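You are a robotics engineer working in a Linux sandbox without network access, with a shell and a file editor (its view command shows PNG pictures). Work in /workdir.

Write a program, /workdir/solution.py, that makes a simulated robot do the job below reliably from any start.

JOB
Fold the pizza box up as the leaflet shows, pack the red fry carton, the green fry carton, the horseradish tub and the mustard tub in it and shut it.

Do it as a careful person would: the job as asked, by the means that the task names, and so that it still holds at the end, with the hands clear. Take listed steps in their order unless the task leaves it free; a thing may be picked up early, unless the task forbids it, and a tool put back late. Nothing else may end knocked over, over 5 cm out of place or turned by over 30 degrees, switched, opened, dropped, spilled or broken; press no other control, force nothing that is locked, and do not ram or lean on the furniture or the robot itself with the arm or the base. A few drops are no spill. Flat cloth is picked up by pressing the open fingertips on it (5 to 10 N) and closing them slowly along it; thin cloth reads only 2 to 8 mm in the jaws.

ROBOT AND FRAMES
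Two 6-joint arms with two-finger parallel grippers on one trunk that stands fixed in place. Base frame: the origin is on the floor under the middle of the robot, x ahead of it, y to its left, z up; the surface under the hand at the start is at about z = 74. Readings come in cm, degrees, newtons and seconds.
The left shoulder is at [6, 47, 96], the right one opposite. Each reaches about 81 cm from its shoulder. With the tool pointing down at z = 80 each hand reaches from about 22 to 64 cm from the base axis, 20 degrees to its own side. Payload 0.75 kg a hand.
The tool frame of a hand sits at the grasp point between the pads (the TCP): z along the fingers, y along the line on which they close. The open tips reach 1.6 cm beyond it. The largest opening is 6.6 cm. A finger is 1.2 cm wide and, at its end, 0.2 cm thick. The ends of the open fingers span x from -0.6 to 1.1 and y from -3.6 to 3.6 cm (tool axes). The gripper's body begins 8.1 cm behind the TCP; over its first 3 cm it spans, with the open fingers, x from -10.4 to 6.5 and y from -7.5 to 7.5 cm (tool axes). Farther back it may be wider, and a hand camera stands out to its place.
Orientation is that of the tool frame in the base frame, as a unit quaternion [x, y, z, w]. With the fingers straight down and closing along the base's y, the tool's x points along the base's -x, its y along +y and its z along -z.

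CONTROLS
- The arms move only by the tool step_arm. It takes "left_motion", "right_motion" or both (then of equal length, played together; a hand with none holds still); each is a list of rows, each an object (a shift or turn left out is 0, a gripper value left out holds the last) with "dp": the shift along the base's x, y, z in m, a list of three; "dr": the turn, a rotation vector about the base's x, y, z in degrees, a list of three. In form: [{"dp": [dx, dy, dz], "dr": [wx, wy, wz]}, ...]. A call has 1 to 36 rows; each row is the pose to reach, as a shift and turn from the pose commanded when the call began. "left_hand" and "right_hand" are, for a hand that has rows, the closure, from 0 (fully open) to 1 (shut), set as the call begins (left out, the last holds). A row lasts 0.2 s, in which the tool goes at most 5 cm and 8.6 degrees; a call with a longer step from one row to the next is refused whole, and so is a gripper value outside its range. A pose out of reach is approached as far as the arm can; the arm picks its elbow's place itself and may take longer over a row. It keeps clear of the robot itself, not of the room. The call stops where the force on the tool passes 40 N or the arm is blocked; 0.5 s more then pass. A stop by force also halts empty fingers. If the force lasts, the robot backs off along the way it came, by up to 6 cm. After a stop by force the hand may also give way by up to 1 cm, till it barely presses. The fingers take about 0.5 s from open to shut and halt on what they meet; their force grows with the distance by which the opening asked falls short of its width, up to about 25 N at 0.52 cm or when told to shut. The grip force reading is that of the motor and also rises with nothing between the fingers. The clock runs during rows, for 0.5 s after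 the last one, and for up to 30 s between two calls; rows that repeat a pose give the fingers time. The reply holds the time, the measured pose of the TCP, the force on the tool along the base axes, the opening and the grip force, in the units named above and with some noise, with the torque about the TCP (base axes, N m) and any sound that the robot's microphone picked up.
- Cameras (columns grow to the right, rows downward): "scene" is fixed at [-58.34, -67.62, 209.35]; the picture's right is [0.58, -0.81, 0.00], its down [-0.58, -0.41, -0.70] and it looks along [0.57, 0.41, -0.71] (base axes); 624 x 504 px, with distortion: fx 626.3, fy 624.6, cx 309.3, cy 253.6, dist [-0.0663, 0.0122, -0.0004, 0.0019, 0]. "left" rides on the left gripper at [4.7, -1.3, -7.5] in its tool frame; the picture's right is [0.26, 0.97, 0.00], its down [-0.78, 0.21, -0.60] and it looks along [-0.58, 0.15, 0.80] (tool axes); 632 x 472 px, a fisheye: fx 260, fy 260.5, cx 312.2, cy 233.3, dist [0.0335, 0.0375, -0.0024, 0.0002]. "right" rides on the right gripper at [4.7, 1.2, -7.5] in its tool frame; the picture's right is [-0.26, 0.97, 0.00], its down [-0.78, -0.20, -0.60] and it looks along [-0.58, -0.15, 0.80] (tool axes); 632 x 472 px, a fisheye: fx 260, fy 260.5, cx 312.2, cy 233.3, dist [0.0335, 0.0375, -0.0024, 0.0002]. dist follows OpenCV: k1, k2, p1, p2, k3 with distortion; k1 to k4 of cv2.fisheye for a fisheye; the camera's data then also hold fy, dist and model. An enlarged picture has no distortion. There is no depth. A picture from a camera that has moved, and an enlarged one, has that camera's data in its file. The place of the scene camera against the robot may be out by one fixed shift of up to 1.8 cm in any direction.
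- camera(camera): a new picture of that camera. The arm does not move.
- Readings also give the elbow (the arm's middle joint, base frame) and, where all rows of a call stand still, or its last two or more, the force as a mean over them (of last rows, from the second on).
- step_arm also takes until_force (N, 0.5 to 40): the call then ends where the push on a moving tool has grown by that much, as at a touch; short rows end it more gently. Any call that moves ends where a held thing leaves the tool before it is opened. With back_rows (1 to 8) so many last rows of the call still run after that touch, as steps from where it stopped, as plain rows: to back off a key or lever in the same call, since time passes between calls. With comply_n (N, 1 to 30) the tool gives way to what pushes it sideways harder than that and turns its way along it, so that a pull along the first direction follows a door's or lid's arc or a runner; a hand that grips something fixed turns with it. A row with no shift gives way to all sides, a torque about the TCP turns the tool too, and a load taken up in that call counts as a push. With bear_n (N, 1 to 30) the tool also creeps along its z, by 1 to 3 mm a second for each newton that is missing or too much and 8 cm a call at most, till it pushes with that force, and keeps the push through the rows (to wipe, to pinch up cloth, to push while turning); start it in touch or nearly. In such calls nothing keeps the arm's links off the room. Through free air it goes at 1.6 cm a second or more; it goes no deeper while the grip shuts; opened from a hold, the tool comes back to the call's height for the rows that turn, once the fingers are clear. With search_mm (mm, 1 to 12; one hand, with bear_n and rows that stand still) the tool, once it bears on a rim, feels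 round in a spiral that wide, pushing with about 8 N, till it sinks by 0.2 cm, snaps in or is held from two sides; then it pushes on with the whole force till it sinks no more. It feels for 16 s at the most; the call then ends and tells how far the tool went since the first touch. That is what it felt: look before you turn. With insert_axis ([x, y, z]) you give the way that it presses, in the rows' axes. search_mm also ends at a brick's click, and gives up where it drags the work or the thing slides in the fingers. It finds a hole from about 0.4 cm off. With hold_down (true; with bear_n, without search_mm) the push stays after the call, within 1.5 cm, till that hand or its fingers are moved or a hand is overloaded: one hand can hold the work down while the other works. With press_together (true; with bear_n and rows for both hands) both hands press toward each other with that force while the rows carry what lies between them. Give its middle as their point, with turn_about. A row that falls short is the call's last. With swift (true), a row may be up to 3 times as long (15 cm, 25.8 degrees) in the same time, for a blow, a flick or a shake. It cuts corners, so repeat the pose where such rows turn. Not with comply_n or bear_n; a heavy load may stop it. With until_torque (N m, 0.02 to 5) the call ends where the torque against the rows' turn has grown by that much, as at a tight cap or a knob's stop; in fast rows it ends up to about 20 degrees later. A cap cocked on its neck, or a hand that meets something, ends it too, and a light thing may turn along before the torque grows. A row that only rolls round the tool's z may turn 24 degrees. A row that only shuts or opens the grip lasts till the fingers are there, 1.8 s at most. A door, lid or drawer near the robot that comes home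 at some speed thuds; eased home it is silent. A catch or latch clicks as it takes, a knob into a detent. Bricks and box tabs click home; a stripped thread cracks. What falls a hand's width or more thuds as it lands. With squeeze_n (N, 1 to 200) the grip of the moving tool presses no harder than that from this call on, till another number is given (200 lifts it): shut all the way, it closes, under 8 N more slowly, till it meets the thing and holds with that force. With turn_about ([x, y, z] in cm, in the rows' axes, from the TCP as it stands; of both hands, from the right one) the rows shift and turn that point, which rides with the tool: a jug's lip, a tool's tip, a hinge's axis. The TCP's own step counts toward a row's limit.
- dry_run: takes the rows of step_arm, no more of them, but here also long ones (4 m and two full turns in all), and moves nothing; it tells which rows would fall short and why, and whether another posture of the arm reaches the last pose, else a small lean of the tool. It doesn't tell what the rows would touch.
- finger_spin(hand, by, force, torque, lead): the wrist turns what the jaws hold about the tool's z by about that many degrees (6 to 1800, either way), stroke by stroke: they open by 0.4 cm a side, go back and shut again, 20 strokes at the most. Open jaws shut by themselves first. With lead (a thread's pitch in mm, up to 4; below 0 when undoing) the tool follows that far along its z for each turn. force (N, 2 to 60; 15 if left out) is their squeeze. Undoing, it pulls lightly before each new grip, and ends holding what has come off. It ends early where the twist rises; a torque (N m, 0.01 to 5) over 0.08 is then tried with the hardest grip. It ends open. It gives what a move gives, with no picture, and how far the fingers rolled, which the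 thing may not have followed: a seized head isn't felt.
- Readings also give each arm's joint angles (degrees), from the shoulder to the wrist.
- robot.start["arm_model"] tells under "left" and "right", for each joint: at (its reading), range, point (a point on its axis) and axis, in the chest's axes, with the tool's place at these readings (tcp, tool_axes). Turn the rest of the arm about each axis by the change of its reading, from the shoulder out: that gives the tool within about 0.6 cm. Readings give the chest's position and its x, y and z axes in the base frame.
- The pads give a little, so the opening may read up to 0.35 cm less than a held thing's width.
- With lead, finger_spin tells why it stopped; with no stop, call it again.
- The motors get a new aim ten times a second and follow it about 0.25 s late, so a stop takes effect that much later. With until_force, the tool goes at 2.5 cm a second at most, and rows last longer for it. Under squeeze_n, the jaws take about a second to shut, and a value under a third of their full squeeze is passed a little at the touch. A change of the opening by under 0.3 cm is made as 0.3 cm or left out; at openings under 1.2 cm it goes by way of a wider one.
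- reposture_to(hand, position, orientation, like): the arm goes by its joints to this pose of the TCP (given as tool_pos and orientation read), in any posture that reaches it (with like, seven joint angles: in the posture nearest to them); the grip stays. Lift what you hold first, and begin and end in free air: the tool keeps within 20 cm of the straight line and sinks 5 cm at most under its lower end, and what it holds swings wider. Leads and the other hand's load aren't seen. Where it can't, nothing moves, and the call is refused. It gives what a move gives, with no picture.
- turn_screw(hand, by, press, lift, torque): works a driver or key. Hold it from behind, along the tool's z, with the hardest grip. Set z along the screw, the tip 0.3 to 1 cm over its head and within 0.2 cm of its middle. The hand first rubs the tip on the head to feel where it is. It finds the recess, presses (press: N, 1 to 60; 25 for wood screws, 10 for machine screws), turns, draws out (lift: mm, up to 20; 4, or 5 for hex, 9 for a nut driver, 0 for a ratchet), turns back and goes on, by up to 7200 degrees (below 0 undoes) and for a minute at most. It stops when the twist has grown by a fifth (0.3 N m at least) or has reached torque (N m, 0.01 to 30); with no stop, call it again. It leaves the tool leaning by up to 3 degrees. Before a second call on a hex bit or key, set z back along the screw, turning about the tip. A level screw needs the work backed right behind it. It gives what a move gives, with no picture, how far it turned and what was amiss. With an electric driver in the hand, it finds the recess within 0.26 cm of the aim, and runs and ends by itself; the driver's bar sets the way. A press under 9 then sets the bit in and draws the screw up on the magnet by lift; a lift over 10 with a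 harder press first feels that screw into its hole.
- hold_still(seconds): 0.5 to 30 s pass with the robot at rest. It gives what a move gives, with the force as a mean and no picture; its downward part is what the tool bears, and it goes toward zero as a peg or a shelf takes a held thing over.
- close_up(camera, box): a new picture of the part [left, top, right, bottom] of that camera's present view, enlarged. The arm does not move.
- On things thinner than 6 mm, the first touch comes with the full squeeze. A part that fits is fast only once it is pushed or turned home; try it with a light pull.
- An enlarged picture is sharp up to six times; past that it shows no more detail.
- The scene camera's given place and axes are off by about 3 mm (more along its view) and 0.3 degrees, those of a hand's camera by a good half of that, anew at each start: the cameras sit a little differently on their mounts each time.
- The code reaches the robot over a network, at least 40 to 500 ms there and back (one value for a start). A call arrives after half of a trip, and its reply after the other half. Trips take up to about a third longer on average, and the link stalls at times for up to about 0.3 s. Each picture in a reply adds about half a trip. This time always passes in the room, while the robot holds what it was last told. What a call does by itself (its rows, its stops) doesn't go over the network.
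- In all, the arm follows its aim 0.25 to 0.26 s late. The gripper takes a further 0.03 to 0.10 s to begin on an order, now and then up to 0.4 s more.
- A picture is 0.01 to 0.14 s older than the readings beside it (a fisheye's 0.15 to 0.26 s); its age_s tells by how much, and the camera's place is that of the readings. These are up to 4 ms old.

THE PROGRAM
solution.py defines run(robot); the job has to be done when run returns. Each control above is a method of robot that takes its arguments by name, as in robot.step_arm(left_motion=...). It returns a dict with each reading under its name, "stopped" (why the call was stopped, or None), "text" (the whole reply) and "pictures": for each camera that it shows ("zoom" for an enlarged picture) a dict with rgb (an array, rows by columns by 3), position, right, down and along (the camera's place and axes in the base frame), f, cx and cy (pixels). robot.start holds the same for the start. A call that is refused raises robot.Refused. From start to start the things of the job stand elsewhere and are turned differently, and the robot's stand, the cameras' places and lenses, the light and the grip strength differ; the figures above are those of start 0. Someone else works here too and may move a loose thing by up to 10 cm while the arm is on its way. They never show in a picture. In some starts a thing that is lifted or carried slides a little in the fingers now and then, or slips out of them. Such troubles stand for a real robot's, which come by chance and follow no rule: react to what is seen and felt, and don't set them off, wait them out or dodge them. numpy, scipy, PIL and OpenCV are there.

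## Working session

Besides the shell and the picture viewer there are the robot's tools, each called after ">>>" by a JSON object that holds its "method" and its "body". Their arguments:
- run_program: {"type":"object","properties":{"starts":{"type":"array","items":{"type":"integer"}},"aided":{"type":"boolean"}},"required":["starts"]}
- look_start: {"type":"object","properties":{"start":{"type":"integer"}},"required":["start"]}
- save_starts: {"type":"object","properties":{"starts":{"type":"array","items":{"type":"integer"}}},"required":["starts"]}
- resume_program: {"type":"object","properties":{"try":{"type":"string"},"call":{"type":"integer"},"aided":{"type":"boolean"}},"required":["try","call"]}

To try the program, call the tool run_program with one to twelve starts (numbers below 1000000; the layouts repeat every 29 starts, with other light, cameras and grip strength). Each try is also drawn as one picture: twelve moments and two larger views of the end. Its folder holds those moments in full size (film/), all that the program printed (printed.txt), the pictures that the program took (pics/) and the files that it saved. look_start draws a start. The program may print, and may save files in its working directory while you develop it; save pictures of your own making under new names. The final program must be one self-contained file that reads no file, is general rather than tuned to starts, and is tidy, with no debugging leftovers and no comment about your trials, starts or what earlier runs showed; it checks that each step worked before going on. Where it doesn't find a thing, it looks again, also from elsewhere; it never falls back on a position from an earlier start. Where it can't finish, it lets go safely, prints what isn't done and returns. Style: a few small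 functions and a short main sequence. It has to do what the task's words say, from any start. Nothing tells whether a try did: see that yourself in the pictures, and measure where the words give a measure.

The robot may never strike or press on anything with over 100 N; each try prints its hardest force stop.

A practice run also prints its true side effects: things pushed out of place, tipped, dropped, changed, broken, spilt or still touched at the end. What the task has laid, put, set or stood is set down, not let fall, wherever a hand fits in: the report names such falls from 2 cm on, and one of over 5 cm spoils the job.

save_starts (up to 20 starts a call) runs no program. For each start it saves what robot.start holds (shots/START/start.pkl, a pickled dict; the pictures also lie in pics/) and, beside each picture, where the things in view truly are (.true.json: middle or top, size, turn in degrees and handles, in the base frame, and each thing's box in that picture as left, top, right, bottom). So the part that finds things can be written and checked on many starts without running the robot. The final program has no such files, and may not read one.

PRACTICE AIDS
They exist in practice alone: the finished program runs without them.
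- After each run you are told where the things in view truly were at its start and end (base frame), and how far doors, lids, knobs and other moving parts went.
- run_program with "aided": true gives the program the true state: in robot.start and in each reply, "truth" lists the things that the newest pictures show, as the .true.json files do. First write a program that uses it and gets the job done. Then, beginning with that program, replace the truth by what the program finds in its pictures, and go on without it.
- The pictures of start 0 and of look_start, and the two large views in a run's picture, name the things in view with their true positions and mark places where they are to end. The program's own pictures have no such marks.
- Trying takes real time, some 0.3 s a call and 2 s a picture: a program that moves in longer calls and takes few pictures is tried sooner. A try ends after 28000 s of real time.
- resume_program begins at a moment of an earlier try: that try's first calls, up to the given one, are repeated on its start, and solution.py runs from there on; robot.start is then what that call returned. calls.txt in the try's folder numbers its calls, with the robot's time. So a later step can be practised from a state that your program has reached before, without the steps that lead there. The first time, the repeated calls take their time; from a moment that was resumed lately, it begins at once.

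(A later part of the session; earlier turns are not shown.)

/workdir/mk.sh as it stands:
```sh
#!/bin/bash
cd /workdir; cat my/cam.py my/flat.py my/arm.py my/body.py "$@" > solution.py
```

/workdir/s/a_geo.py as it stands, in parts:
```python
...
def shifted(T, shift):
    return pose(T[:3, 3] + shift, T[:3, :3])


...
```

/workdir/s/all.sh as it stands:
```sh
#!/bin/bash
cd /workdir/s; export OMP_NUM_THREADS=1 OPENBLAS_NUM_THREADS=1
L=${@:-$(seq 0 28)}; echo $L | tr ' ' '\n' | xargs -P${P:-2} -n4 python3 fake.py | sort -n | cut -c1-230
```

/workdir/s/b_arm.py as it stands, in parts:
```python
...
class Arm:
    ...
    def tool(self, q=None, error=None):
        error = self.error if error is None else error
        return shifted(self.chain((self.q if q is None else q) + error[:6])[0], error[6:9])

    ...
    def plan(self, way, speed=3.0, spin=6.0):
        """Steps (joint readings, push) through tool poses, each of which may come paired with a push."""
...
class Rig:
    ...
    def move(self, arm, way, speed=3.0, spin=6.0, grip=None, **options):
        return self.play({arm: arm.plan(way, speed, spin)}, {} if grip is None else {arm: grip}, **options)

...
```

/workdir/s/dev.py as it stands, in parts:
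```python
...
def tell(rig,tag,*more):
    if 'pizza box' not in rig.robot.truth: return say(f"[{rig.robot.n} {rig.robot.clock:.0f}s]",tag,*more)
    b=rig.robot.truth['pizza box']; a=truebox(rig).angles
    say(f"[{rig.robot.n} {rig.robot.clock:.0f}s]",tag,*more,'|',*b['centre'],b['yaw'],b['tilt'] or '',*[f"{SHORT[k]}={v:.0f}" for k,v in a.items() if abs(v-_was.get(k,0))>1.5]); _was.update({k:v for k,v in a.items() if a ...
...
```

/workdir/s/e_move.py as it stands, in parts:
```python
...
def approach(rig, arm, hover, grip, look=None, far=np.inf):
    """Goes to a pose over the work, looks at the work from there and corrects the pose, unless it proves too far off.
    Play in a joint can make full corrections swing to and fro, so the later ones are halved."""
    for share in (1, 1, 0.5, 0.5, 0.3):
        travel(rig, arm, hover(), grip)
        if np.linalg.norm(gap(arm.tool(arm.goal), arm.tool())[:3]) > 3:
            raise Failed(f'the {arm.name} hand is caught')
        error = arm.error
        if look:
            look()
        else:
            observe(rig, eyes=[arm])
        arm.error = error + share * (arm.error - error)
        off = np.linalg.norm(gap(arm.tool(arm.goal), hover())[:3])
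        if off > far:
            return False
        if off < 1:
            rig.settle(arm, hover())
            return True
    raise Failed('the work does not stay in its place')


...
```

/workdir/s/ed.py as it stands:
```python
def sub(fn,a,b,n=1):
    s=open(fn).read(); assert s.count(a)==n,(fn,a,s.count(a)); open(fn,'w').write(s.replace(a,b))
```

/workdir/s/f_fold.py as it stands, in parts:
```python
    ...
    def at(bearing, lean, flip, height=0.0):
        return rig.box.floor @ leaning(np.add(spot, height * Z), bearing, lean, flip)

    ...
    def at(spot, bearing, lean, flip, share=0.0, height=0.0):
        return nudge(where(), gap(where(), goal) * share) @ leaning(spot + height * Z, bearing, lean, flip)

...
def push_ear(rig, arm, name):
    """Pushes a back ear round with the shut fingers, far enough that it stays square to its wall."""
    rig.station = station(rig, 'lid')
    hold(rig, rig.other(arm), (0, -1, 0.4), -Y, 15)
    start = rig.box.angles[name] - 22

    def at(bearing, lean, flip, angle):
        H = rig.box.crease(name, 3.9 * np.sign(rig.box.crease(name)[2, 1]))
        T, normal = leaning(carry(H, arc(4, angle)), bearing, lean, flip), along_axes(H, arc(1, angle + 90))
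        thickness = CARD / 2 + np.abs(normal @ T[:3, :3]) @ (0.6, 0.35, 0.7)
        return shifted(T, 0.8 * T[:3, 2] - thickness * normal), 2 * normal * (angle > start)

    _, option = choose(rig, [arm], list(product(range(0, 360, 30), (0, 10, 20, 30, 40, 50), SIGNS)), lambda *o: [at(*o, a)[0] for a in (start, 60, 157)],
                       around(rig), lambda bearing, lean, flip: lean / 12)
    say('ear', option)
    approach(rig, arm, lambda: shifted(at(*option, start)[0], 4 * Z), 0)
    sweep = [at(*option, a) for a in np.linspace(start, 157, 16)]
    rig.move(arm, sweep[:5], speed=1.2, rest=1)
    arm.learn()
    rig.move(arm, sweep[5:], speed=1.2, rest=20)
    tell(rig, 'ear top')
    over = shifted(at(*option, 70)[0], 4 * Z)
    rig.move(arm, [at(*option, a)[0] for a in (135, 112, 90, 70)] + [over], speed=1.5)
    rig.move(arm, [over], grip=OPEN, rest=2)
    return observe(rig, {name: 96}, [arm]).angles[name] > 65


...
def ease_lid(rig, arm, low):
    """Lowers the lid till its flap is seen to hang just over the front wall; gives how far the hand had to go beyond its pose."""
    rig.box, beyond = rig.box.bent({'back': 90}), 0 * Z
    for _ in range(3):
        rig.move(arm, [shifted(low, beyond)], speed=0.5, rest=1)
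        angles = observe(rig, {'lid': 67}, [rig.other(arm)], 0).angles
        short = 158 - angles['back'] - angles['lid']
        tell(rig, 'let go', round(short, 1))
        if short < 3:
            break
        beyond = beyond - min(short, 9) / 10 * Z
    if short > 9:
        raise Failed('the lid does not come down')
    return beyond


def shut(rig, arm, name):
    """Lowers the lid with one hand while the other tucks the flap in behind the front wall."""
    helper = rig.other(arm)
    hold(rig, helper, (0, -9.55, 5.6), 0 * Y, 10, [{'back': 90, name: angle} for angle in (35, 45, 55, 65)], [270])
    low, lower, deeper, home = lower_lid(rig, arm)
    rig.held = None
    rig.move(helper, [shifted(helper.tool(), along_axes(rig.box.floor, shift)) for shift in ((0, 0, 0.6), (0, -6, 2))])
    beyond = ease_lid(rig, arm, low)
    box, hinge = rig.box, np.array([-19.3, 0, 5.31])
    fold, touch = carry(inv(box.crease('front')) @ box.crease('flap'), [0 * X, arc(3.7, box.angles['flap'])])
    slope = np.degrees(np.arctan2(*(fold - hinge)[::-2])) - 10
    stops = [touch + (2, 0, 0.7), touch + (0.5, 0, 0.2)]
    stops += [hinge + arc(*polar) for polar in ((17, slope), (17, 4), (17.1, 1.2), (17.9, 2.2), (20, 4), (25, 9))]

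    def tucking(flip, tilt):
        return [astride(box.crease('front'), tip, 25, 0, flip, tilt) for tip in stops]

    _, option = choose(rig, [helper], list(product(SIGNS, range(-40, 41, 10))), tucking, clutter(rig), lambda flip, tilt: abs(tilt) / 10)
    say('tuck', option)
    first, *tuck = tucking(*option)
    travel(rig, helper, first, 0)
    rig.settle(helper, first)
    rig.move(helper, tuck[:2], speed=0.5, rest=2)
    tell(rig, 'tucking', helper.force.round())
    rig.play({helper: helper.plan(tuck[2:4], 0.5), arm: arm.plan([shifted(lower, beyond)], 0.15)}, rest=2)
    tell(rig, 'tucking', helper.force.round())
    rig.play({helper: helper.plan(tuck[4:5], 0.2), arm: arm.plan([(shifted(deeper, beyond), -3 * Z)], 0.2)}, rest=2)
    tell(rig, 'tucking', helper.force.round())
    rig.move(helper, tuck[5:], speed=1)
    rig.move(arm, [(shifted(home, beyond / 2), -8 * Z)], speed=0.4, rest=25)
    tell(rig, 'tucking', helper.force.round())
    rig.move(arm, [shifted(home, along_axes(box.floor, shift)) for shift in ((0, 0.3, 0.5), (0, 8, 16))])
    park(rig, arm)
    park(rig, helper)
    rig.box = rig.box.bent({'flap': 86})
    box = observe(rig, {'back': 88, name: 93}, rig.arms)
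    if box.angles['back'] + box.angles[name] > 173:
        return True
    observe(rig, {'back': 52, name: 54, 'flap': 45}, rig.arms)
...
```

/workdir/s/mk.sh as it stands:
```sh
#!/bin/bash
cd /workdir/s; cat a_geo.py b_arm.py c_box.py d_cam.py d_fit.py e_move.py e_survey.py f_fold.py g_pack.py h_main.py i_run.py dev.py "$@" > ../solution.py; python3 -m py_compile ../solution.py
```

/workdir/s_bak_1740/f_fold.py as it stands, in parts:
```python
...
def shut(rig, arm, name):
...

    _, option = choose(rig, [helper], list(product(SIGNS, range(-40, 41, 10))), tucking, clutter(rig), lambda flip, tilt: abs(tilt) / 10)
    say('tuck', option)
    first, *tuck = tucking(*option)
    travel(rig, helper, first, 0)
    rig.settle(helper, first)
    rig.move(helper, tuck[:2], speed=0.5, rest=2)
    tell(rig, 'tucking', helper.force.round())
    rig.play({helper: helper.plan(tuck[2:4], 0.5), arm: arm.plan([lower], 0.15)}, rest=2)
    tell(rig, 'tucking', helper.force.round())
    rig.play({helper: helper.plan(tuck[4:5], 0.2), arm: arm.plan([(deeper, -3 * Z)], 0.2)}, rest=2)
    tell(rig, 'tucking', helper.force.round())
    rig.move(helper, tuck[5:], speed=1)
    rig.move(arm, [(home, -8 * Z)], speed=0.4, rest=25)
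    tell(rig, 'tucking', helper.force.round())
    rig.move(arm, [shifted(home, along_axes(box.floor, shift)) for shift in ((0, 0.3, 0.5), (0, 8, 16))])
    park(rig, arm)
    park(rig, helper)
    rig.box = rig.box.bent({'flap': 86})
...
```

```bash
cd /workdir/s && cat > /tmp/e3.py <<'E'
import sys; sys.path.insert(0,'/workdir/s')
from ed import sub
sub('e_move.py', "arm.tool())[:3]) > 3:", "arm.tool())[:3]) > 2.5:")
sub('f_fold.py', "shifted(at(*option, start)[0], 4 * Z), 0)", "shifted(at(*option, start)[0], 4.5 * Z), 0)")
sub('f_fold.py', """        if short < 3:
            break
        beyond = beyond - min(short, 9) / 10 * Z
    if short > 9:
""", """        beyond = beyond - np.clip(short, -6, 9) / 10 * Z
        if short < 3:
            break
    if short > 9:
""")
sub('f_fold.py', """    box, hinge = rig.box, np.array([-19.3, 0, 5.31])
""", """    lower, deeper, home = shifted(lower, beyond), shifted(deeper, beyond), shifted(home, beyond / 2)
    box, hinge = rig.box, np.array([-19.3, 0, 5.31])
""")
sub('f_fold.py', "arm: arm.plan([shifted(lower, beyond)], 0.15)}", "arm: arm.plan([lower], 0.15)}")
sub('f_fold.py', "arm: arm.plan([(shifted(deeper, beyond), -3 * Z)], 0.2)}", "arm: arm.plan([(deeper, -3 * Z)], 0.2)}")
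sub('f_fold.py', "    rig.move(arm, [(shifted(home, beyond / 2), -8 * Z)], speed=0.4, rest=25)\n", """    rig.move(arm, [(home, -8 * Z)], speed=0.4, rest=8)
    tell(rig, 'tucking', helper.force.round())
    rig.move(arm, [lower, lower, lower, (home, -8 * Z)], speed=0.4, rest=20)
""")
E
python3 /tmp/e3.py; ./mk.sh; ./all.sh 0 13 19 22; cd ../runs; grep -h '^slipped' 08[0245]_*/res.txt | awk '{v=$NF; if (v>0.6||v<-0.6) print}' | head; grep -h '\] over' 08[0245]_*/res.txt | awk '{print $4}' | sort -n | sed -n '1,3p;$p'; grep -c '\] over' 08[0245]_*/res.txt | awk -F: '{s+=$2} END {print s}'; grep -h '\] gripped' 08[0245]_*/res.txt | awk '{print $4}' | sort -n | sed -n '1,8p;$p'
```

```text
0 edge 23.5 ok 719s 245 calls ['red24', 'gre34', 'gre48'] cpu 39
13 edge 32.5 ok 705s 242 calls ['red15', 'gre11', 'mus4'] cpu 34
19 edge 32.5 ok 723s 253 calls ['red6', 'hor3', 'gre7', 'mus6'] cpu 36
22 edge 22.5 ok 752s 259 calls ['red11', 'gre4', 'gre40', 'gre41', 'mus6'] cpu 48
slipped horseradish tub 0.37 [-2.85  0.9   0.  ] -2.848376656984718
slipped green fry carton 0.47 [-1.5  0.   0. ] 1.4941626820601888
slipped horseradish tub 0.39 [8.85 3.6  0.  ] 8.866809882709505
slipped green fry carton 0.51 [2.4  0.15 0.  ] 2.3648904145391696
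slipped horseradish tub 0.44 [-2.7   2.55  0.  ] -2.709352202438309
slipped mustard tub 0.66 [-0.15  0.6   0.  ] -0.6118146454150867
slipped horseradish tub 0.44 [-3.   2.4  0. ] -3.012464512690097
slipped horseradish tub 0.36 [-9. -0.  0.] -8.99999449959795
slipped horseradish tub 0.35 [-2.25 -0.75  0.  ] -2.241235358379575
slipped horseradish tub 0.4 [-3.45  4.05  0.  ] -3.446517960784952
4.54
4.55
4.56
5.3
246
0.0
4.54
4.56
4.56
4.57
4.57
4.58
4.58
5.33
```

>>> {"method": "run_program", "body": {"starts": [158,164,153,146,149,151,154,155,156,160,165,172], "aided": true}}

```text
start 158: the program ran to its end; ended at 543 s after 287 calls; force stops 0; side effects: none; picture: runs/086_start158/film.png
truly, at the start (base frame, cm): pizza box middle [46.8, 12.2, 74.1], turned 171.0 degrees; red fry carton middle [43.5, -29.1, 75.2], turned 83.0 degrees; pizza box inside top [46.8, 12.0, 74.3], turned 171.0 degrees; green fry carton middle [69.4, -28.6, 75.2], turned -107.0 degrees; horseradish tub middle [46.9, 40.8, 75.3], turned -55.0 degrees; mustard tub middle [64.1, 49.0, 75.3], turned 19.0 degrees; pizza box right lid wing middle [32.5, -10.4, 74.1], turned to 0.0 degrees (shut 90.0, open 0.0); pizza box right back ear middle [33.3, 1.8, 74.1], turned to 0.0 degrees (shut 90.0, open 0.0); pizza box right front ear middle [36.9, 26.0, 74.1], turned to -0.0 degrees (shut 90.0, open 0.0); pizza box lid middle [43.2, -11.7, 74.1], turned to 0.0 degrees (shut 90.0, open 0.0); pizza box right side middle [35.1, 13.9, 74.1], turned to -0.0 degrees (shut 90.0, open 0.0); pizza box back wall middle [45.0, 0.0, 74.1], turned to -0.0 degrees (shut 90.0, open 0.0); pizza box front wall middle [48.6, 24.3, 74.1], turned to -0.0 degrees (shut 90.0, open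 0.0); pizza box wall top middle [49.1, 27.3, 74.1], turned to -0.0 degrees (shut 90.0, open 0.0); pizza box lid flap middle [41.5, -22.9, 74.1], turned to 0.0 degrees (shut 90.0, open 0.0); pizza box inner wall middle [49.5, 30.2, 74.1], turned to -0.0 degrees (shut 90.0, open 0.0)
truly, at the end (base frame, cm): pizza box middle [41.5, 10.7, 74.1], turned -177.0 degrees; red fry carton middle [55.0, -34.5, 75.2], turned 105.0 degrees; pizza box inside top [41.5, 10.6, 74.3], turned -177.0 degrees; green fry carton middle [69.4, -28.6, 75.2], turned -107.0 degrees; horseradish tub middle [46.9, 40.8, 75.3], turned -55.0 degrees; mustard tub middle [64.1, 49.0, 75.3], turned 19.0 degrees; pizza box inner wall middle [40.7, 26.8, 78.9], turned to 11.2 degrees (shut 90.0, open 0.0); pizza box wall top middle [40.8, 25.6, 76.2], turned to 35.4 degrees (shut 90.0, open 0.0); pizza box right front ear middle [34.8, 19.7, 76.9], turned to 90.5 degrees (shut 90.0, open 0.0); pizza box front wall middle [40.9, 22.9, 75.1], turned to 19.9 degrees (shut 90.0, open 0.0); pizza box lid flap middle [43.3, -24.7, 74.2], turned to 0.1 degrees (shut 90.0, open 0.0); pizza box left front ear middle [47.4, 20.4, 76.9], turned to 88.6 degrees (shut 90.0, open 0.0); pizza box right lid wing middle [32.0, -14.3, 74.2], turned to 0.1 degrees (shut 90.0, open 0.0); pizza box right side middle [32.3, 10.3, 76.8], turned to 89.0 degrees (shut 90.0, open 0.0); blue peg tin middle [52.0, -46.0, 75.5], turned -90.0 degrees; pizza box lid middle [42.8, -13.4, 74.2], turned to -0.2 degrees (shut 90.0, open 0.0)
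truly, parts that move: pizza box right lid wing turns from 90 (shut) to 0 (open) degrees: 0 at the start, 0 to 0.1 on the way, 0.1 at the end; pizza box right back ear turns from 90 (shut) to 0 (open) degrees: 0 at the start, -41.2 to 0 on the way, -20.4 at the end; pizza box right front ear turns from 90 (shut) to 0 (open) degrees: -0 at the start, -41.2 to 155.8 on the way, 90.5 at the end; pizza box lid turns from 90 (shut) to 0 (open) degrees: 0 at the start, -0.3 to 0 on the way, -0.2 at the end; pizza box right side turns from 90 (shut) to 0 (open) degrees: -0 at the start, -0 to 149.9 on the way, 89 at the end; pizza box back wall turns from 90 (shut) to 0 (open) degrees: -0 at the start, -0 to 0.2 on the way, 0.1 at the end; pizza box front wall turns from 90 (shut) to 0 (open) degrees: -0 at the start, -0.2 to 85.7 on the way, 19.9 at the end; pizza box wall top turns from 90 (shut) to 0 (open) degrees: -0 at the start, -0 to 81 on the way, 35.4 at the end
Stopped: it did not come right. Not done: roll_front inner, push_ear ('back ear', 1), push_ear ('back ear', -1), raise_lid back, fold_wing ('wing', 1), fold_wing ('wing', -1), fold_flap flap, pack red fry carton, pack green fry carton, pack horseradish tub, pack mustard tub, shut lid

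start 164: the program ran to its end; ended at 1213 s after 677 calls; force stops 0; side effects: none; picture: runs/086_start164/film.png
truly, at the start (base frame, cm): pizza box middle [48.8, 16.5, 74.1], turned 164.0 degrees; red fry carton middle [48.6, -32.0, 75.2], turned -95.0 degrees; pizza box inside top [48.8, 16.3, 74.3], turned 164.0 degrees; green fry carton middle [64.4, -31.5, 75.2], turned 50.0 degrees; horseradish tub middle [40.2, 39.2, 75.3], turned 136.0 degrees; mustard tub middle [65.9, 42.2, 75.3], turned 142.0 degrees; pizza box right front ear middle [40.7, 31.5, 74.1], turned to -0.0 degrees (shut 90.0, open 0.0); pizza box right side middle [37.4, 19.7, 74.1], turned to 0.0 degrees (shut 90.0, open 0.0); pizza box right lid wing middle [31.8, -4.2, 74.1], turned to 0.0 degrees (shut 90.0, open 0.0); pizza box front wall middle [52.1, 28.4, 74.1], turned to -0.0 degrees (shut 90.0, open 0.0); pizza box lid middle [42.3, -6.7, 74.1], turned to 0.0 degrees (shut 90.0, open 0.0); pizza box wall top middle [52.9, 31.3, 74.1], turned to -0.0 degrees (shut 90.0, open 0.0); pizza box inner wall middle [53.7, 34.1, 74.1], turned to -0.0 degrees (shut 90.0, open 0.0); pizza box right back ear middle [34.1, 7.9, 74.1], turned to 0.0 degrees (shut 90.0, open 0.0); pizza box lid flap middle [39.3, -17.7, 74.1], turned to 0.0 degrees (shut 90.0, open 0.0); pizza box back wall middle [45.5, 4.6, 74.1], turned to -0.0 degrees (shut 90.0, open 0.0)
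truly, at the end (base frame, cm): pizza box middle [39.4, 2.7, 74.1], turned -174.0 degrees; pizza box inside top [39.5, 2.5, 74.3], turned -174.0 degrees; pizza box wall top middle [38.5, 12.0, 79.5], turned to 80.3 degrees (shut 90.0, open 0.0); pizza box front wall middle [38.5, 12.3, 76.8], turned to 89.6 degrees (shut 90.0, open 0.0); pizza box inner wall middle [38.6, 11.6, 77.0], turned to 98.8 degrees (shut 90.0, open 0.0); breaded fry middle [47.3, 56.7, 75.3], turned -93.0 degrees; pizza box lid flap middle [38.6, 11.1, 76.6], turned to 85.6 degrees (shut 90.0, open 0.0); blue peg tin middle [52.0, -51.0, 75.5], turned -90.0 degrees; pizza box right back ear middle [34.2, -7.2, 76.8], turned to 89.8 degrees (shut 90.0, open 0.0); pizza box back wall middle [40.4, -7.1, 76.8], turned to 87.8 degrees (shut 90.0, open 0.0); clothes peg middle [51.0, -60.5, 74.5], turned -90.0 degrees; pizza box right side middle [30.3, 1.7, 76.8], turned to 89.6 degrees (shut 90.0, open 0.0); pizza box right lid wing middle [31.1, 1.4, 77.0], turned to 98.1 degrees (shut 90.0, open 0.0); breaded fry middle [47.3, 67.1, 75.3], turned -92.0 degrees; pizza box lid middle [39.5, 2.0, 79.1], turned to 94.3 degrees (shut 90.0, open 0.0); pizza box left back ear middle [46.6, -6.0, 76.8], turned to 89.8 degrees (shut 90.0, open 0.0)
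truly, parts that move: pizza box right front ear turns from 90 (shut) to 0 (open) degrees: -0 at the start, -48.5 to 155.1 on the way, 89.6 at the end; pizza box right side turns from 90 (shut) to 0 (open) degrees: 0 at the start, 0 to 151.8 on the way, 89.6 at the end; pizza box right lid wing turns from 90 (shut) to 0 (open) degrees: 0 at the start, -0.1 to 172 on the way, 98.1 at the end; pizza box front wall turns from 90 (shut) to 0 (open) degrees: -0 at the start, -0.2 to 90.5 on the way, 89.6 at the end; pizza box lid turns from 90 (shut) to 0 (open) degrees: 0 at the start, -10.8 to 94.3 on the way, 94.3 at the end; pizza box wall top turns from 90 (shut) to 0 (open) degrees: -0 at the start, -0 to 96.3 on the way, 80.3 at the end; pizza box inner wall turns from 90 (shut) to 0 (open) degrees: -0 at the start, -0 to 109.7 on the way, 98.8 at the end; pizza box right back ear turns from 90 (shut) to 0 (open) degrees: 0 at the start, -48.4 to 172 on the way, 89.8 at the end

start 153: the program ran to its end; ended at 1240 s after 643 calls; force stops 0; side effects: none; picture: runs/086_start153/film.png
truly, at the start (base frame, cm): pizza box middle [46.5, 8.8, 74.1], turned -13.0 degrees; red fry carton middle [40.0, -24.6, 75.2], turned -35.0 degrees; pizza box inside top [46.5, 8.9, 74.3], turned -13.0 degrees; green fry carton middle [67.2, -23.6, 75.2], turned 106.0 degrees; horseradish tub middle [33.1, 39.0, 75.3], turned 18.0 degrees; mustard tub middle [45.7, 54.1, 75.3], turned -145.0 degrees; pizza box left front ear middle [32.2, -0.4, 74.1], turned to -0.0 degrees (shut 90.0, open 0.0); pizza box inner wall middle [42.3, -9.0, 74.1], turned to -0.0 degrees (shut 90.0, open 0.0); pizza box wall top middle [42.9, -6.1, 74.1], turned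 to -0.0 degrees (shut 90.0, open 0.0); pizza box front wall middle [43.6, -3.2, 74.1], turned to -0.0 degrees (shut 90.0, open 0.0); pizza box left lid wing middle [41.6, 35.1, 74.1], turned to 0.0 degrees (shut 90.0, open 0.0); pizza box left back ear middle [37.8, 23.4, 74.1], turned to 0.0 degrees (shut 90.0, open 0.0); pizza box lid middle [52.0, 32.2, 74.1], turned to 0.0 degrees (shut 90.0, open 0.0); pizza box back wall middle [49.3, 20.8, 74.1], turned to -0.0 degrees (shut 90.0, open 0.0); pizza box left side middle [35.0, 11.5, 74.1], turned to 0.0 degrees (shut 90.0, open 0.0); pizza box right front ear middle [55.1, -5.9, 74.1], turned to -0.0 degrees (shut 90.0, open 0.0)
truly, at the end (base frame, cm): pizza box middle [36.7, -3.3, 74.1], turned -6.0 degrees; pizza box inside top [36.7, -3.1, 74.3], turned -6.0 degrees; blue peg tin middle [47.0, -41.0, 75.5], turned -90.0 degrees; clothes peg middle [46.0, -50.5, 74.5], turned -90.0 degrees; pizza box wall top middle [35.7, -12.6, 79.5], turned to 81.4 degrees (shut 90.0, open 0.0); pizza box front wall middle [35.7, -12.9, 76.8], turned to 89.5 degrees (shut 90.0, open 0.0); pizza box inner wall middle [35.8, -12.2, 76.9], turned to 97.8 degrees (shut 90.0, open 0.0); pizza box lid flap middle [35.8, -11.8, 77.2], turned to 87.4 degrees (shut 90.0, open 0.0); pizza box left back ear middle [31.5, 6.7, 76.8], turned to 89.7 degrees (shut 90.0, open 0.0); pizza box back wall middle [37.7, 6.4, 76.8], turned to 87.7 degrees (shut 90.0, open 0.0); breaded fry middle [42.3, 66.7, 75.3], turned -93.0 degrees; pizza box lid middle [36.8, -2.6, 79.4], turned to 92.3 degrees (shut 90.0, open 0.0); pizza box left side middle [27.6, -2.3, 76.8], turned to 89.3 degrees (shut 90.0, open 0.0); pizza box left lid wing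 middle [28.4, -2.0, 77.4], turned to 97.5 degrees (shut 90.0, open 0.0); breaded fry middle [42.3, 71.9, 75.3], turned -89.0 degrees; pizza box right lid wing middle [45.1, -3.8, 77.4], turned to 97.3 degrees (shut 90.0, open 0.0)
truly, parts that move: pizza box left front ear turns from 90 (shut) to 0 (open) degrees: -0 at the start, -56.5 to 154.2 on the way, 89.6 at the end; pizza box inner wall turns from 90 (shut) to 0 (open) degrees: -0 at the start, -0 to 110.3 on the way, 97.8 at the end; pizza box wall top turns from 90 (shut) to 0 (open) degrees: -0 at the start, -0 to 97.1 on the way, 81.4 at the end; pizza box front wall turns from 90 (shut) to 0 (open) degrees: -0 at the start, -0.2 to 90.4 on the way, 89.5 at the end; pizza box left lid wing turns from 90 (shut) to 0 (open) degrees: 0 at the start, -0.2 to 172 on the way, 97.5 at the end; pizza box left back ear turns from 90 (shut) to 0 (open) degrees: 0 at the start, -56.5 to 172 on the way, 89.7 at the end; pizza box lid turns from 90 (shut) to 0 (open) degrees: 0 at the start, -12.7 to 92.3 on the way, 92.3 at the end; pizza box back wall turns from 90 (shut) to 0 (open) degrees: -0 at the start, -0 to 90.8 on the way, 87.7 at the end

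start 146: the program ran to its end; ended at 1140 s after 653 calls; force stops 1, the hardest at 40 N; side effects: none; picture: runs/086_start146/film.png
truly, at the start (base frame, cm): pizza box middle [48.9, 13.9, 74.1], turned 177.0 degrees; red fry carton middle [39.0, -29.2, 75.2], turned 73.0 degrees; pizza box inside top [48.9, 13.7, 74.3], turned 177.0 degrees; green fry carton middle [58.0, -34.5, 75.2], turned -54.0 degrees; horseradish tub middle [42.1, 42.7, 75.3], turned 2.0 degrees; mustard tub middle [65.9, 35.0, 75.3], turned 125.0 degrees; pizza box right lid wing middle [36.8, -10.0, 74.1], turned to 0.0 degrees (shut 90.0, open 0.0); pizza box right side middle [37.1, 14.5, 74.1], turned to 0.0 degrees (shut 90.0, open 0.0); pizza box right back ear middle [36.5, 2.2, 74.1], turned to 0.0 degrees (shut 90.0, open 0.0); pizza box right front ear middle [37.7, 26.7, 74.1], turned to -0.0 degrees (shut 90.0, open 0.0); pizza box lid middle [47.6, -10.2, 74.1], turned to 0.0 degrees (shut 90.0, open 0.0); pizza box front wall middle [49.5, 26.2, 74.1], turned to -0.0 degrees (shut 90.0, open 0.0); pizza box back wall middle [48.2, 1.5, 74.1], turned to -0.0 degrees (shut 90.0, open 0.0); pizza box wall top middle [49.7, 29.1, 74.1], turned to -0.0 degrees (shut 90.0, open 0.0); pizza box lid flap middle [47.0, -21.6, 74.1], turned to 0.0 degrees (shut 90.0, open 0.0); pizza box inner wall middle [49.8, 32.1, 74.1], turned to -0.0 degrees (shut 90.0, open 0.0)
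truly, at the end (base frame, cm): pizza box middle [35.4, 3.6, 74.1], turned -174.0 degrees; pizza box inside top [35.4, 3.4, 74.3], turned -174.0 degrees; pizza box wall top middle [34.3, 12.9, 79.5], turned to 80.5 degrees (shut 90.0, open 0.0); breaded fry middle [42.3, 56.7, 75.3], turned -93.0 degrees; blue peg tin middle [47.0, -51.0, 75.5], turned -90.0 degrees; pizza box front wall middle [34.3, 13.2, 76.8], turned to 89.5 degrees (shut 90.0, open 0.0); pizza box inner wall middle [34.4, 12.5, 77.0], turned to 98.6 degrees (shut 90.0, open 0.0); pizza box lid flap middle [34.4, 12.1, 77.4], turned to 89.6 degrees (shut 90.0, open 0.0); breaded fry middle [42.3, 61.9, 75.3], turned -89.0 degrees; pizza box right back ear middle [30.2, -6.4, 76.8], turned to 89.6 degrees (shut 90.0, open 0.0); clothes peg middle [46.0, -60.5, 74.5], turned -90.0 degrees; pizza box back wall middle [36.5, -6.0, 76.8], turned to 89.1 degrees (shut 90.0, open 0.0); breaded fry middle [42.3, 67.1, 75.3], turned -92.0 degrees; pizza box lid middle [35.5, 3.0, 79.5], turned to 90.3 degrees (shut 90.0, open 0.0); pizza box right lid wing middle [27.0, 2.4, 77.5], turned to 97.0 degrees (shut 90.0, open 0.0); breaded fry middle [55.7, 56.7, 75.3], turned -89.0 degrees
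truly, parts that move: pizza box right lid wing turns from 90 (shut) to 0 (open) degrees: 0 at the start, 0 to 172 on the way, 97 at the end; pizza box right side turns from 90 (shut) to 0 (open) degrees: 0 at the start, 0 to 155.4 on the way, 88.7 at the end; pizza box right back ear turns from 90 (shut) to 0 (open) degrees: 0 at the start, -60.6 to 172 on the way, 89.6 at the end; pizza box right front ear turns from 90 (shut) to 0 (open) degrees: -0 at the start, -60.6 to 151.3 on the way, 89.6 at the end; pizza box lid turns from 90 (shut) to 0 (open) degrees: 0 at the start, -4.2 to 90.7 on the way, 90.3 at the end; pizza box front wall turns from 90 (shut) to 0 (open) degrees: -0 at the start, -0.3 to 90.5 on the way, 89.5 at the end; pizza box back wall turns from 90 (shut) to 0 (open) degrees: -0 at the start, -0 to 90.8 on the way, 89.1 at the end; pizza box wall top turns from 90 (shut) to 0 (open) degrees: -0 at the start, -0 to 97.6 on the way, 80.5 at the end

start 149: the program ran to its end; ended at 1090 s after 599 calls; force stops 0; side effects: none; picture: runs/086_start149/film.png
truly, at the start (base frame, cm): pizza box middle [44.5, 11.0, 74.1], turned -175.0 degrees; red fry carton middle [38.6, -38.6, 75.2], turned -13.0 degrees; pizza box inside top [44.6, 10.8, 74.3], turned -175.0 degrees; green fry carton middle [68.2, -24.2, 75.2], turned 16.0 degrees; horseradish tub middle [58.0, 36.6, 75.3], turned 12.0 degrees; mustard tub middle [39.2, 39.4, 75.3], turned -138.0 degrees; pizza box right lid wing middle [36.1, -14.4, 74.1], turned to 0.0 degrees (shut 90.0, open 0.0); pizza box lid middle [46.8, -13.0, 74.1], turned to 0.0 degrees (shut 90.0, open 0.0); pizza box lid flap middle [47.9, -24.3, 74.1], turned to 0.0 degrees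 (shut 90.0, open 0.0); pizza box right back ear middle [33.9, -2.3, 74.1], turned to 0.0 degrees (shut 90.0, open 0.0); pizza box back wall middle [45.7, -1.3, 74.1], turned to -0.0 degrees (shut 90.0, open 0.0); pizza box left lid wing middle [57.6, -12.3, 74.1], turned to 0.0 degrees (shut 90.0, open 0.0); pizza box left back ear middle [57.4, -0.1, 74.1], turned to 0.0 degrees (shut 90.0, open 0.0); pizza box right front ear middle [31.6, 22.1, 74.1], turned to -0.0 degrees (shut 90.0, open 0.0); pizza box right side middle [32.8, 9.9, 74.1], turned to 0.0 degrees (shut 90.0, open 0.0); pizza box front wall middle [43.4, 23.3, 74.1], turned to -0.0 degrees (shut 90.0, open 0.0)
truly, at the end (base frame, cm): pizza box middle [36.3, 3.6, 74.1], turned -170.0 degrees; pizza box inside top [36.3, 3.4, 74.3], turned -170.0 degrees; breaded fry middle [37.3, 51.7, 75.3], turned -93.0 degrees; breaded fry middle [37.3, 56.9, 75.3], turned -89.0 degrees; pizza box wall top middle [34.7, 12.8, 79.5], turned to 80.4 degrees (shut 90.0, open 0.0); blue peg tin middle [42.0, -56.0, 75.5], turned -90.0 degrees; pizza box front wall middle [34.6, 13.1, 76.8], turned to 89.5 degrees (shut 90.0, open 0.0); pizza box right front ear middle [28.5, 11.7, 76.8], turned to 89.6 degrees (shut 90.0, open 0.0); pizza box inner wall middle [34.7, 12.4, 77.0], turned to 98.7 degrees (shut 90.0, open 0.0); pizza box lid flap middle [34.8, 12.0, 77.3], turned to 87.5 degrees (shut 90.0, open 0.0); breaded fry middle [37.3, 62.1, 75.3], turned -92.0 degrees; breaded fry middle [50.7, 51.7, 75.3], turned -89.0 degrees; steel fry tray middle [44.0, 59.5, 74.6], turned -90.0 degrees; breaded fry middle [50.7, 56.9, 75.3], turned -92.0 degrees; breaded fry middle [37.3, 67.3, 75.3], turned -88.0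 degrees; pizza box right back ear middle [31.8, -6.7, 76.8], turned to 89.6 degrees (shut 90.0, open 0.0)
truly, parts that move: pizza box right lid wing turns from 90 (shut) to 0 (open) degrees: 0 at the start, 0 to 172 on the way, 98.1 at the end; pizza box lid turns from 90 (shut) to 0 (open) degrees: 0 at the start, -10.2 to 92.2 on the way, 92.2 at the end; pizza box lid flap turns from 90 (shut) to 0 (open) degrees: 0 at the start, -17.3 to 117.1 on the way, 87.5 at the end; pizza box right back ear turns from 90 (shut) to 0 (open) degrees: 0 at the start, -57.4 to 172 on the way, 89.6 at the end; pizza box back wall turns from 90 (shut) to 0 (open) degrees: -0 at the start, -0 to 90.7 on the way, 87.7 at the end; pizza box left lid wing turns from 90 (shut) to 0 (open) degrees: 0 at the start, 0 to 172 on the way, 98.1 at the end; pizza box left back ear turns from 90 (shut) to 0 (open) degrees: 0 at the start, -71.5 to 169.4 on the way, 90.2 at the end; pizza box right front ear turns from 90 (shut) to 0 (open) degrees: -0 at the start, -57.4 to 155 on the way, 89.6 at the end

start 151: the program ran to its end; ended at 1098 s after 597 calls; force stops 0; side effects: none; picture: runs/086_start151/film.png
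truly, at the start (base frame, cm): pizza box middle [48.3, 23.5, 74.1], turned 151.0 degrees; red fry carton middle [34.1, -24.7, 75.2], turned 12.0 degrees; pizza box inside top [48.3, 23.4, 74.3], turned 151.0 degrees; green fry carton middle [73.5, -21.7, 75.2], turned 45.0 degrees; horseradish tub middle [29.2, 41.6, 75.3], turned -1.0 degrees; mustard tub middle [39.8, 50.5, 75.3], turned 26.0 degrees; pizza box lid flap middle [31.2, -7.5, 74.1], turned to 0.0 degrees (shut 90.0, open 0.0); pizza box right lid wing middle [27.0, 7.4, 74.1], turned to 0.0 degrees (shut 90.0, open 0.0); pizza box lid middle [36.7, 2.4, 74.1], turned to 0.0 degrees (shut 90.0, open 0.0); pizza box left lid wing middle [45.9, -3.1, 74.1], turned to 0.0 degrees (shut 90.0, open 0.0); pizza box right front ear middle [44.0, 40.0, 74.1], turned to -0.0 degrees (shut 90.0, open 0.0); pizza box back wall middle [42.4, 12.8, 74.1], turned to -0.0 degrees (shut 90.0, open 0.0); pizza box right back ear middle [32.1, 18.5, 74.1], turned to 0.0 degrees (shut 90.0, open 0.0); pizza box right side middle [38.0, 29.3, 74.1], turned to 0.0 degrees (shut 90.0, open 0.0); pizza box front wall middle [54.3, 34.3, 74.1], turned to -0.0 degrees (shut 90.0, open 0.0); pizza box wall top middle [55.8, 36.9, 74.1], turned to -0.0 degrees (shut 90.0, open 0.0)
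truly, at the end (base frame, cm): pizza box middle [36.2, 3.8, 74.1], turned -173.0 degrees; pizza box inside top [36.2, 3.6, 74.3], turned -173.0 degrees; blue peg tin middle [42.0, -46.0, 75.5], turned -90.0 degrees; pizza box wall top middle [35.1, 13.1, 79.5], turned to 80.4 degrees (shut 90.0, open 0.0); clothes peg middle [41.0, -55.5, 74.5], turned -90.0 degrees; pizza box front wall middle [35.0, 13.4, 76.8], turned to 89.5 degrees (shut 90.0, open 0.0); pizza box inner wall middle [35.1, 12.7, 77.0], turned to 98.7 degrees (shut 90.0, open 0.0); breaded fry middle [37.3, 61.7, 75.3], turned -93.0 degrees; pizza box lid flap middle [35.2, 12.3, 76.6], turned to 85.6 degrees (shut 90.0, open 0.0); breaded fry middle [37.3, 66.9, 75.3], turned -89.0 degrees; pizza box right back ear middle [31.1, -6.2, 76.8], turned to 90.4 degrees (shut 90.0, open 0.0); pizza box back wall middle [37.3, -5.9, 76.8], turned to 87.9 degrees (shut 90.0, open 0.0); breaded fry middle [50.7, 61.7, 75.3], turned -89.0 degrees; pizza box lid middle [36.3, 3.1, 79.1], turned to 94.2 degrees (shut 90.0, open 0.0); pizza box right side middle [27.1, 2.7, 76.8], turned to 89.6 degrees (shut 90.0, open 0.0); pizza box right lid wing middle [27.9, 2.4, 77.0], turned to 97.8 degrees (shut 90.0, open 0.0)
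truly, parts that move: pizza box lid flap turns from 90 (shut) to 0 (open) degrees: 0 at the start, -19.6 to 115.4 on the way, 85.6 at the end; pizza box right lid wing turns from 90 (shut) to 0 (open) degrees: 0 at the start, -0.3 to 172 on the way, 97.8 at the end; pizza box lid turns from 90 (shut) to 0 (open) degrees: 0 at the start, -7 to 94.2 on the way, 94.2 at the end; pizza box left lid wing turns from 90 (shut) to 0 (open) degrees: 0 at the start, 0 to 172 on the way, 97.8 at the end; pizza box right front ear turns from 90 (shut) to 0 (open) degrees: -0 at the start, -58.9 to 151.7 on the way, 89.6 at the end; pizza box back wall turns from 90 (shut) to 0 (open) degrees: -0 at the start, -0 to 90.8 on the way, 87.9 at the end; pizza box right back ear turns from 90 (shut) to 0 (open) degrees: 0 at the start, -58.8 to 172 on the way, 90.4 at the end; pizza box right side turns from 90 (shut) to 0 (open) degrees: 0 at the start, 0 to 154.8 on the way, 89.6 at the end

start 154: the program ran to its end; ended at 1210 s after 626 calls; force stops 0; side effects: none; picture: runs/086_start154/film.png
truly, at the start (base frame, cm): pizza box middle [42.6, 8.4, 74.1], turned -165.0 degrees; red fry carton middle [46.0, -33.6, 75.2], turned 81.0 degrees; pizza box inside top [42.6, 8.2, 74.3], turned -165.0 degrees; green fry carton middle [66.2, -31.8, 75.2], turned -130.0 degrees; horseradish tub middle [34.1, 37.7, 75.3], turned -53.0 degrees; mustard tub middle [56.4, 41.0, 75.3], turned -22.0 degrees; pizza box right back ear middle [34.3, -6.5, 74.1], turned to 0.0 degrees (shut 90.0, open 0.0); pizza box right lid wing middle [38.4, -18.0, 74.1], turned to 0.0 degrees (shut 90.0, open 0.0); pizza box right front ear middle [28.0, 17.2, 74.1],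 turned to -0.0 degrees (shut 90.0, open 0.0); pizza box right side middle [31.2, 5.4, 74.1], turned to 0.0 degrees (shut 90.0, open 0.0); pizza box front wall middle [39.4, 20.3, 74.1], turned to -0.0 degrees (shut 90.0, open 0.0); pizza box back wall middle [45.7, -3.5, 74.1], turned to -0.0 degrees (shut 90.0, open 0.0); pizza box lid middle [48.8, -14.9, 74.1], turned to 0.0 degrees (shut 90.0, open 0.0); pizza box wall top middle [38.6, 23.2, 74.1], turned to -0.0 degrees (shut 90.0, open 0.0); pizza box inner wall middle [37.9, 26.0, 74.1], turned to -0.0 degrees (shut 90.0, open 0.0); pizza box lid flap middle [51.7, -25.9, 74.1], turned to 0.0 degrees (shut 90.0, open 0.0)
truly, at the end (base frame, cm): pizza box middle [36.1, 4.4, 74.1], turned -175.0 degrees; pizza box inside top [36.1, 4.3, 74.3], turned -175.0 degrees; pizza box wall top middle [35.3, 13.7, 79.5], turned to 80.0 degrees (shut 90.0, open 0.0); pizza box front wall middle [35.2, 14.1, 76.8], turned to 89.6 degrees (shut 90.0, open 0.0); breaded fry middle [42.3, 56.7, 75.3], turned -93.0 degrees; blue peg tin middle [47.0, -51.0, 75.5], turned -90.0 degrees; pizza box inner wall middle [35.3, 13.4, 77.0], turned to 99.1 degrees (shut 90.0, open 0.0); breaded fry middle [42.3, 61.9, 75.3], turned -89.0 degrees; clothes peg middle [46.0, -60.5, 74.5], turned -90.0 degrees; pizza box right back ear middle [30.8, -5.4, 76.8], turned to 90.2 degrees (shut 90.0, open 0.0); breaded fry middle [42.3, 67.1, 75.3], turned -92.0 degrees; pizza box back wall middle [37.0, -5.3, 76.8], turned to 88.0 degrees (shut 90.0, open 0.0); pizza box lid middle [36.2, 3.7, 79.1], turned to 94.0 degrees (shut 90.0, open 0.0); pizza box right side middle [27.0, 3.6, 76.8], turned to 89.6 degrees (shut 90.0, open 0.0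); pizza box right lid wing middle [27.8, 3.3, 77.0], turned to 98.3 degrees (shut 90.0, open 0.0); breaded fry middle [55.7, 56.7, 75.3], turned -89.0 degrees
truly, parts that move: pizza box right back ear turns from 90 (shut) to 0 (open) degrees: 0 at the start, -44.9 to 172 on the way, 90.2 at the end; pizza box right lid wing turns from 90 (shut) to 0 (open) degrees: 0 at the start, -0.2 to 172 on the way, 98.3 at the end; pizza box right front ear turns from 90 (shut) to 0 (open) degrees: -0 at the start, -45 to 154.6 on the way, 89.6 at the end; pizza box right side turns from 90 (shut) to 0 (open) degrees: 0 at the start, 0 to 150.9 on the way, 89.6 at the end; pizza box front wall turns from 90 (shut) to 0 (open) degrees: -0 at the start, -0.2 to 90.5 on the way, 89.6 at the end; pizza box back wall turns from 90 (shut) to 0 (open) degrees: -0 at the start, -0 to 90.8 on the way, 88 at the end; pizza box lid turns from 90 (shut) to 0 (open) degrees: 0 at the start, -8.7 to 94.1 on the way, 94 at the end; pizza box wall top turns from 90 (shut) to 0 (open) degrees: -0 at the start, -0 to 95.8 on the way, 80 at the end

start 155: the program ran to its end; ended at 1293 s after 572 calls; force stops 0; side effects: none; picture: runs/086_start155/film.png
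truly, at the start (base frame, cm): pizza box middle [39.8, 7.1, 74.1], turned 174.0 degrees; red fry carton middle [46.9, -33.6, 75.2], turned -67.0 degrees; pizza box inside top [39.8, 7.0, 74.3], turned 174.0 degrees; green fry carton middle [64.3, -25.5, 75.2], turned -145.0 degrees; horseradish tub middle [37.9, 39.4, 75.3], turned 161.0 degrees; mustard tub middle [61.9, 28.0, 75.3], turned 138.0 degrees; pizza box front wall middle [41.1, 19.4, 74.1], turned to -0.0 degrees (shut 90.0, open 0.0); pizza box wall top middle [41.5, 22.3, 74.1], turned to -0.0 degrees (shut 90.0, open 0.0); pizza box right front ear middle [29.4, 20.6, 74.1], turned to -0.0 degrees (shut 90.0, open 0.0); pizza box inner wall middle [41.8, 25.3, 74.1], turned to -0.0 degrees (shut 90.0, open 0.0); pizza box lid middle [37.2, -16.9, 74.1], turned to 0.0 degrees (shut 90.0, open 0.0); pizza box right lid wing middle [26.4, -16.0, 74.1], turned to 0.0 degrees (shut 90.0, open 0.0); pizza box right side middle [28.0, 8.4, 74.1], turned to -0.0 degrees (shut 90.0, open 0.0); pizza box back wall middle [38.4, -5.1, 74.1], turned to -0.0 degrees (shut 90.0, open 0.0); pizza box right back ear middle [26.7, -3.8, 74.1], turned to 0.0 degrees (shut 90.0, open 0.0); pizza box left front ear middle [52.9, 18.0, 74.1], turned to -0.0 degrees (shut 90.0, open 0.0)
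truly, at the end (base frame, cm): pizza box middle [35.4, 3.2, 74.1], turned -176.0 degrees; pizza box inside top [35.4, 3.0, 74.3], turned -176.0 degrees; pizza box wall top middle [34.7, 12.5, 79.5], turned to 80.7 degrees (shut 90.0, open 0.0); breaded fry middle [42.3, 56.7, 75.3], turned -93.0 degrees; blue peg tin middle [47.0, -51.0, 75.5], turned -90.0 degrees; pizza box front wall middle [34.7, 12.8, 76.8], turned to 89.5 degrees (shut 90.0, open 0.0); pizza box inner wall middle [34.7, 12.1, 76.9], turned to 98.4 degrees (shut 90.0, open 0.0); breaded fry middle [42.3, 61.9, 75.3], turned -89.0 degrees; pizza box right back ear middle [29.9, -6.6, 76.8], turned to 89.8 degrees (shut 90.0, open 0.0); pizza box back wall middle [36.1, -6.6, 76.8], turned to 87.8 degrees (shut 90.0, open 0.0); breaded fry middle [42.3, 67.1, 75.3], turned -92.0 degrees; breaded fry middle [55.7, 56.7, 75.3], turned -89.0 degrees; pizza box lid middle [35.5, 2.5, 79.1], turned to 94.2 degrees (shut 90.0, open 0.0); pizza box right side middle [26.3, 2.5, 76.8], turned to 89.6 degrees (shut 90.0, open 0.0); pizza box right lid wing middle [27.1, 2.1, 77.0], turned to 98.2 degrees (shut 90.0, open 0.0); steel fry tray middle [49.0, 64.5, 74.6], turned -90.0 degrees
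truly, parts that move: pizza box front wall turns from 90 (shut) to 0 (open) degrees: -0 at the start, -0.2 to 90.5 on the way, 89.5 at the end; pizza box wall top turns from 90 (shut) to 0 (open) degrees: -0 at the start, -0.1 to 96.2 on the way, 80.7 at the end; pizza box right front ear turns from 90 (shut) to 0 (open) degrees: -0 at the start, -38.6 to 155.4 on the way, 89.6 at the end; pizza box inner wall turns from 90 (shut) to 0 (open) degrees: -0 at the start, -0.1 to 109.3 on the way, 98.4 at the end; pizza box lid turns from 90 (shut) to 0 (open) degrees: 0 at the start, -7.6 to 94.2 on the way, 94.2 at the end; pizza box right lid wing turns from 90 (shut) to 0 (open) degrees: 0 at the start, 0 to 172 on the way, 98.2 at the end; pizza box right side turns from 90 (shut) to 0 (open) degrees: -0 at the start, -0 to 149.3 on the way, 89.6 at the end; pizza box back wall turns from 90 (shut) to 0 (open) degrees: -0 at the start, -0 to 90.8 on the way, 87.8 at the end

start 156: the program ran to its end; ended at 1138 s after 555 calls; force stops 0; side effects: none; picture: runs/086_start156/film.png
truly, at the start (base frame, cm): pizza box middle [44.0, 13.5, 74.1], turned 177.0 degrees; red fry carton middle [42.1, -33.1, 75.2], turned 29.0 degrees; pizza box inside top [44.0, 13.3, 74.3], turned 177.0 degrees; green fry carton middle [70.3, -29.5, 75.2], turned -51.0 degrees; horseradish tub middle [40.6, 45.8, 75.3], turned 60.0 degrees; mustard tub middle [52.9, 41.2, 75.3], turned -7.0 degrees; pizza box wall top middle [44.7, 28.8, 74.1], turned to -0.0 degrees (shut 90.0, open 0.0); pizza box inner wall middle [44.9, 31.7, 74.1], turned to -0.0 degrees (shut 90.0, open 0.0); pizza box front wall middle [44.6, 25.8, 74.1], turned to -0.0 degrees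 (shut 90.0, open 0.0); pizza box right lid wing middle [32.2, -10.5, 74.1], turned to 0.0 degrees (shut 90.0, open 0.0); pizza box right front ear middle [32.8, 26.2, 74.1], turned to -0.0 degrees (shut 90.0, open 0.0); pizza box lid middle [43.0, -10.6, 74.1], turned to 0.0 degrees (shut 90.0, open 0.0); pizza box right back ear middle [31.7, 1.7, 74.1], turned to 0.0 degrees (shut 90.0, open 0.0); pizza box back wall middle [43.5, 1.1, 74.1], turned to -0.0 degrees (shut 90.0, open 0.0); pizza box lid flap middle [42.4, -22.0, 74.1], turned to 0.0 degrees (shut 90.0, open 0.0); pizza box left front ear middle [56.4, 25.2, 74.1], turned to -0.0 degrees (shut 90.0, open 0.0)
truly, at the end (base frame, cm): pizza box middle [36.6, 3.8, 74.1], turned -175.0 degrees; pizza box inside top [36.6, 3.6, 74.3], turned -175.0 degrees; blue peg tin middle [42.0, -51.0, 75.5], turned -90.0 degrees; breaded fry middle [37.3, 56.7, 75.3], turned -93.0 degrees; pizza box wall top middle [35.8, 13.1, 79.5], turned to 79.9 degrees (shut 90.0, open 0.0); pizza box front wall middle [35.8, 13.4, 76.8], turned to 89.6 degrees (shut 90.0, open 0.0); pizza box inner wall middle [35.8, 12.7, 77.0], turned to 99.2 degrees (shut 90.0, open 0.0); breaded fry middle [37.3, 61.9, 75.3], turned -89.0 degrees; pizza box lid flap middle [35.9, 12.3, 76.6], turned to 85.6 degrees (shut 90.0, open 0.0); clothes peg middle [41.0, -60.5, 74.5], turned -90.0 degrees; breaded fry middle [50.7, 56.7, 75.3], turned -89.0 degrees; breaded fry middle [37.3, 67.1, 75.3], turned -92.0 degrees; pizza box right back ear middle [31.2, -6.1, 76.8], turned to 89.8 degrees (shut 90.0, open 0.0); steel fry tray middle [44.0, 64.5, 74.6], turned -90.0 degrees; pizza box back wall middle [37.5, -5.9, 76.8], turned to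 87.8 degrees (shut 90.0, open 0.0); breaded fry middle [50.7, 61.9, 75.3], turned -92.0 degrees
truly, parts that move: pizza box wall top turns from 90 (shut) to 0 (open) degrees: -0 at the start, -0 to 96.5 on the way, 79.9 at the end; pizza box inner wall turns from 90 (shut) to 0 (open) degrees: -0 at the start, -0 to 110 on the way, 99.2 at the end; pizza box front wall turns from 90 (shut) to 0 (open) degrees: -0 at the start, -0.2 to 90.5 on the way, 89.6 at the end; pizza box right lid wing turns from 90 (shut) to 0 (open) degrees: 0 at the start, -0.3 to 172 on the way, 97.8 at the end; pizza box right front ear turns from 90 (shut) to 0 (open) degrees: -0 at the start, -52.1 to 155.1 on the way, 89.6 at the end; pizza box lid turns from 90 (shut) to 0 (open) degrees: 0 at the start, -8.5 to 94.3 on the way, 94.3 at the end; pizza box right back ear turns from 90 (shut) to 0 (open) degrees: 0 at the start, -52.1 to 172 on the way, 89.8 at the end; pizza box back wall turns from 90 (shut) to 0 (open) degrees: -0 at the start, -0 to 90.8 on the way, 87.8 at the end

start 160: the program ran to its end; ended at 1112 s after 598 calls; force stops 0; side effects: none; picture: runs/086_start160/film.png
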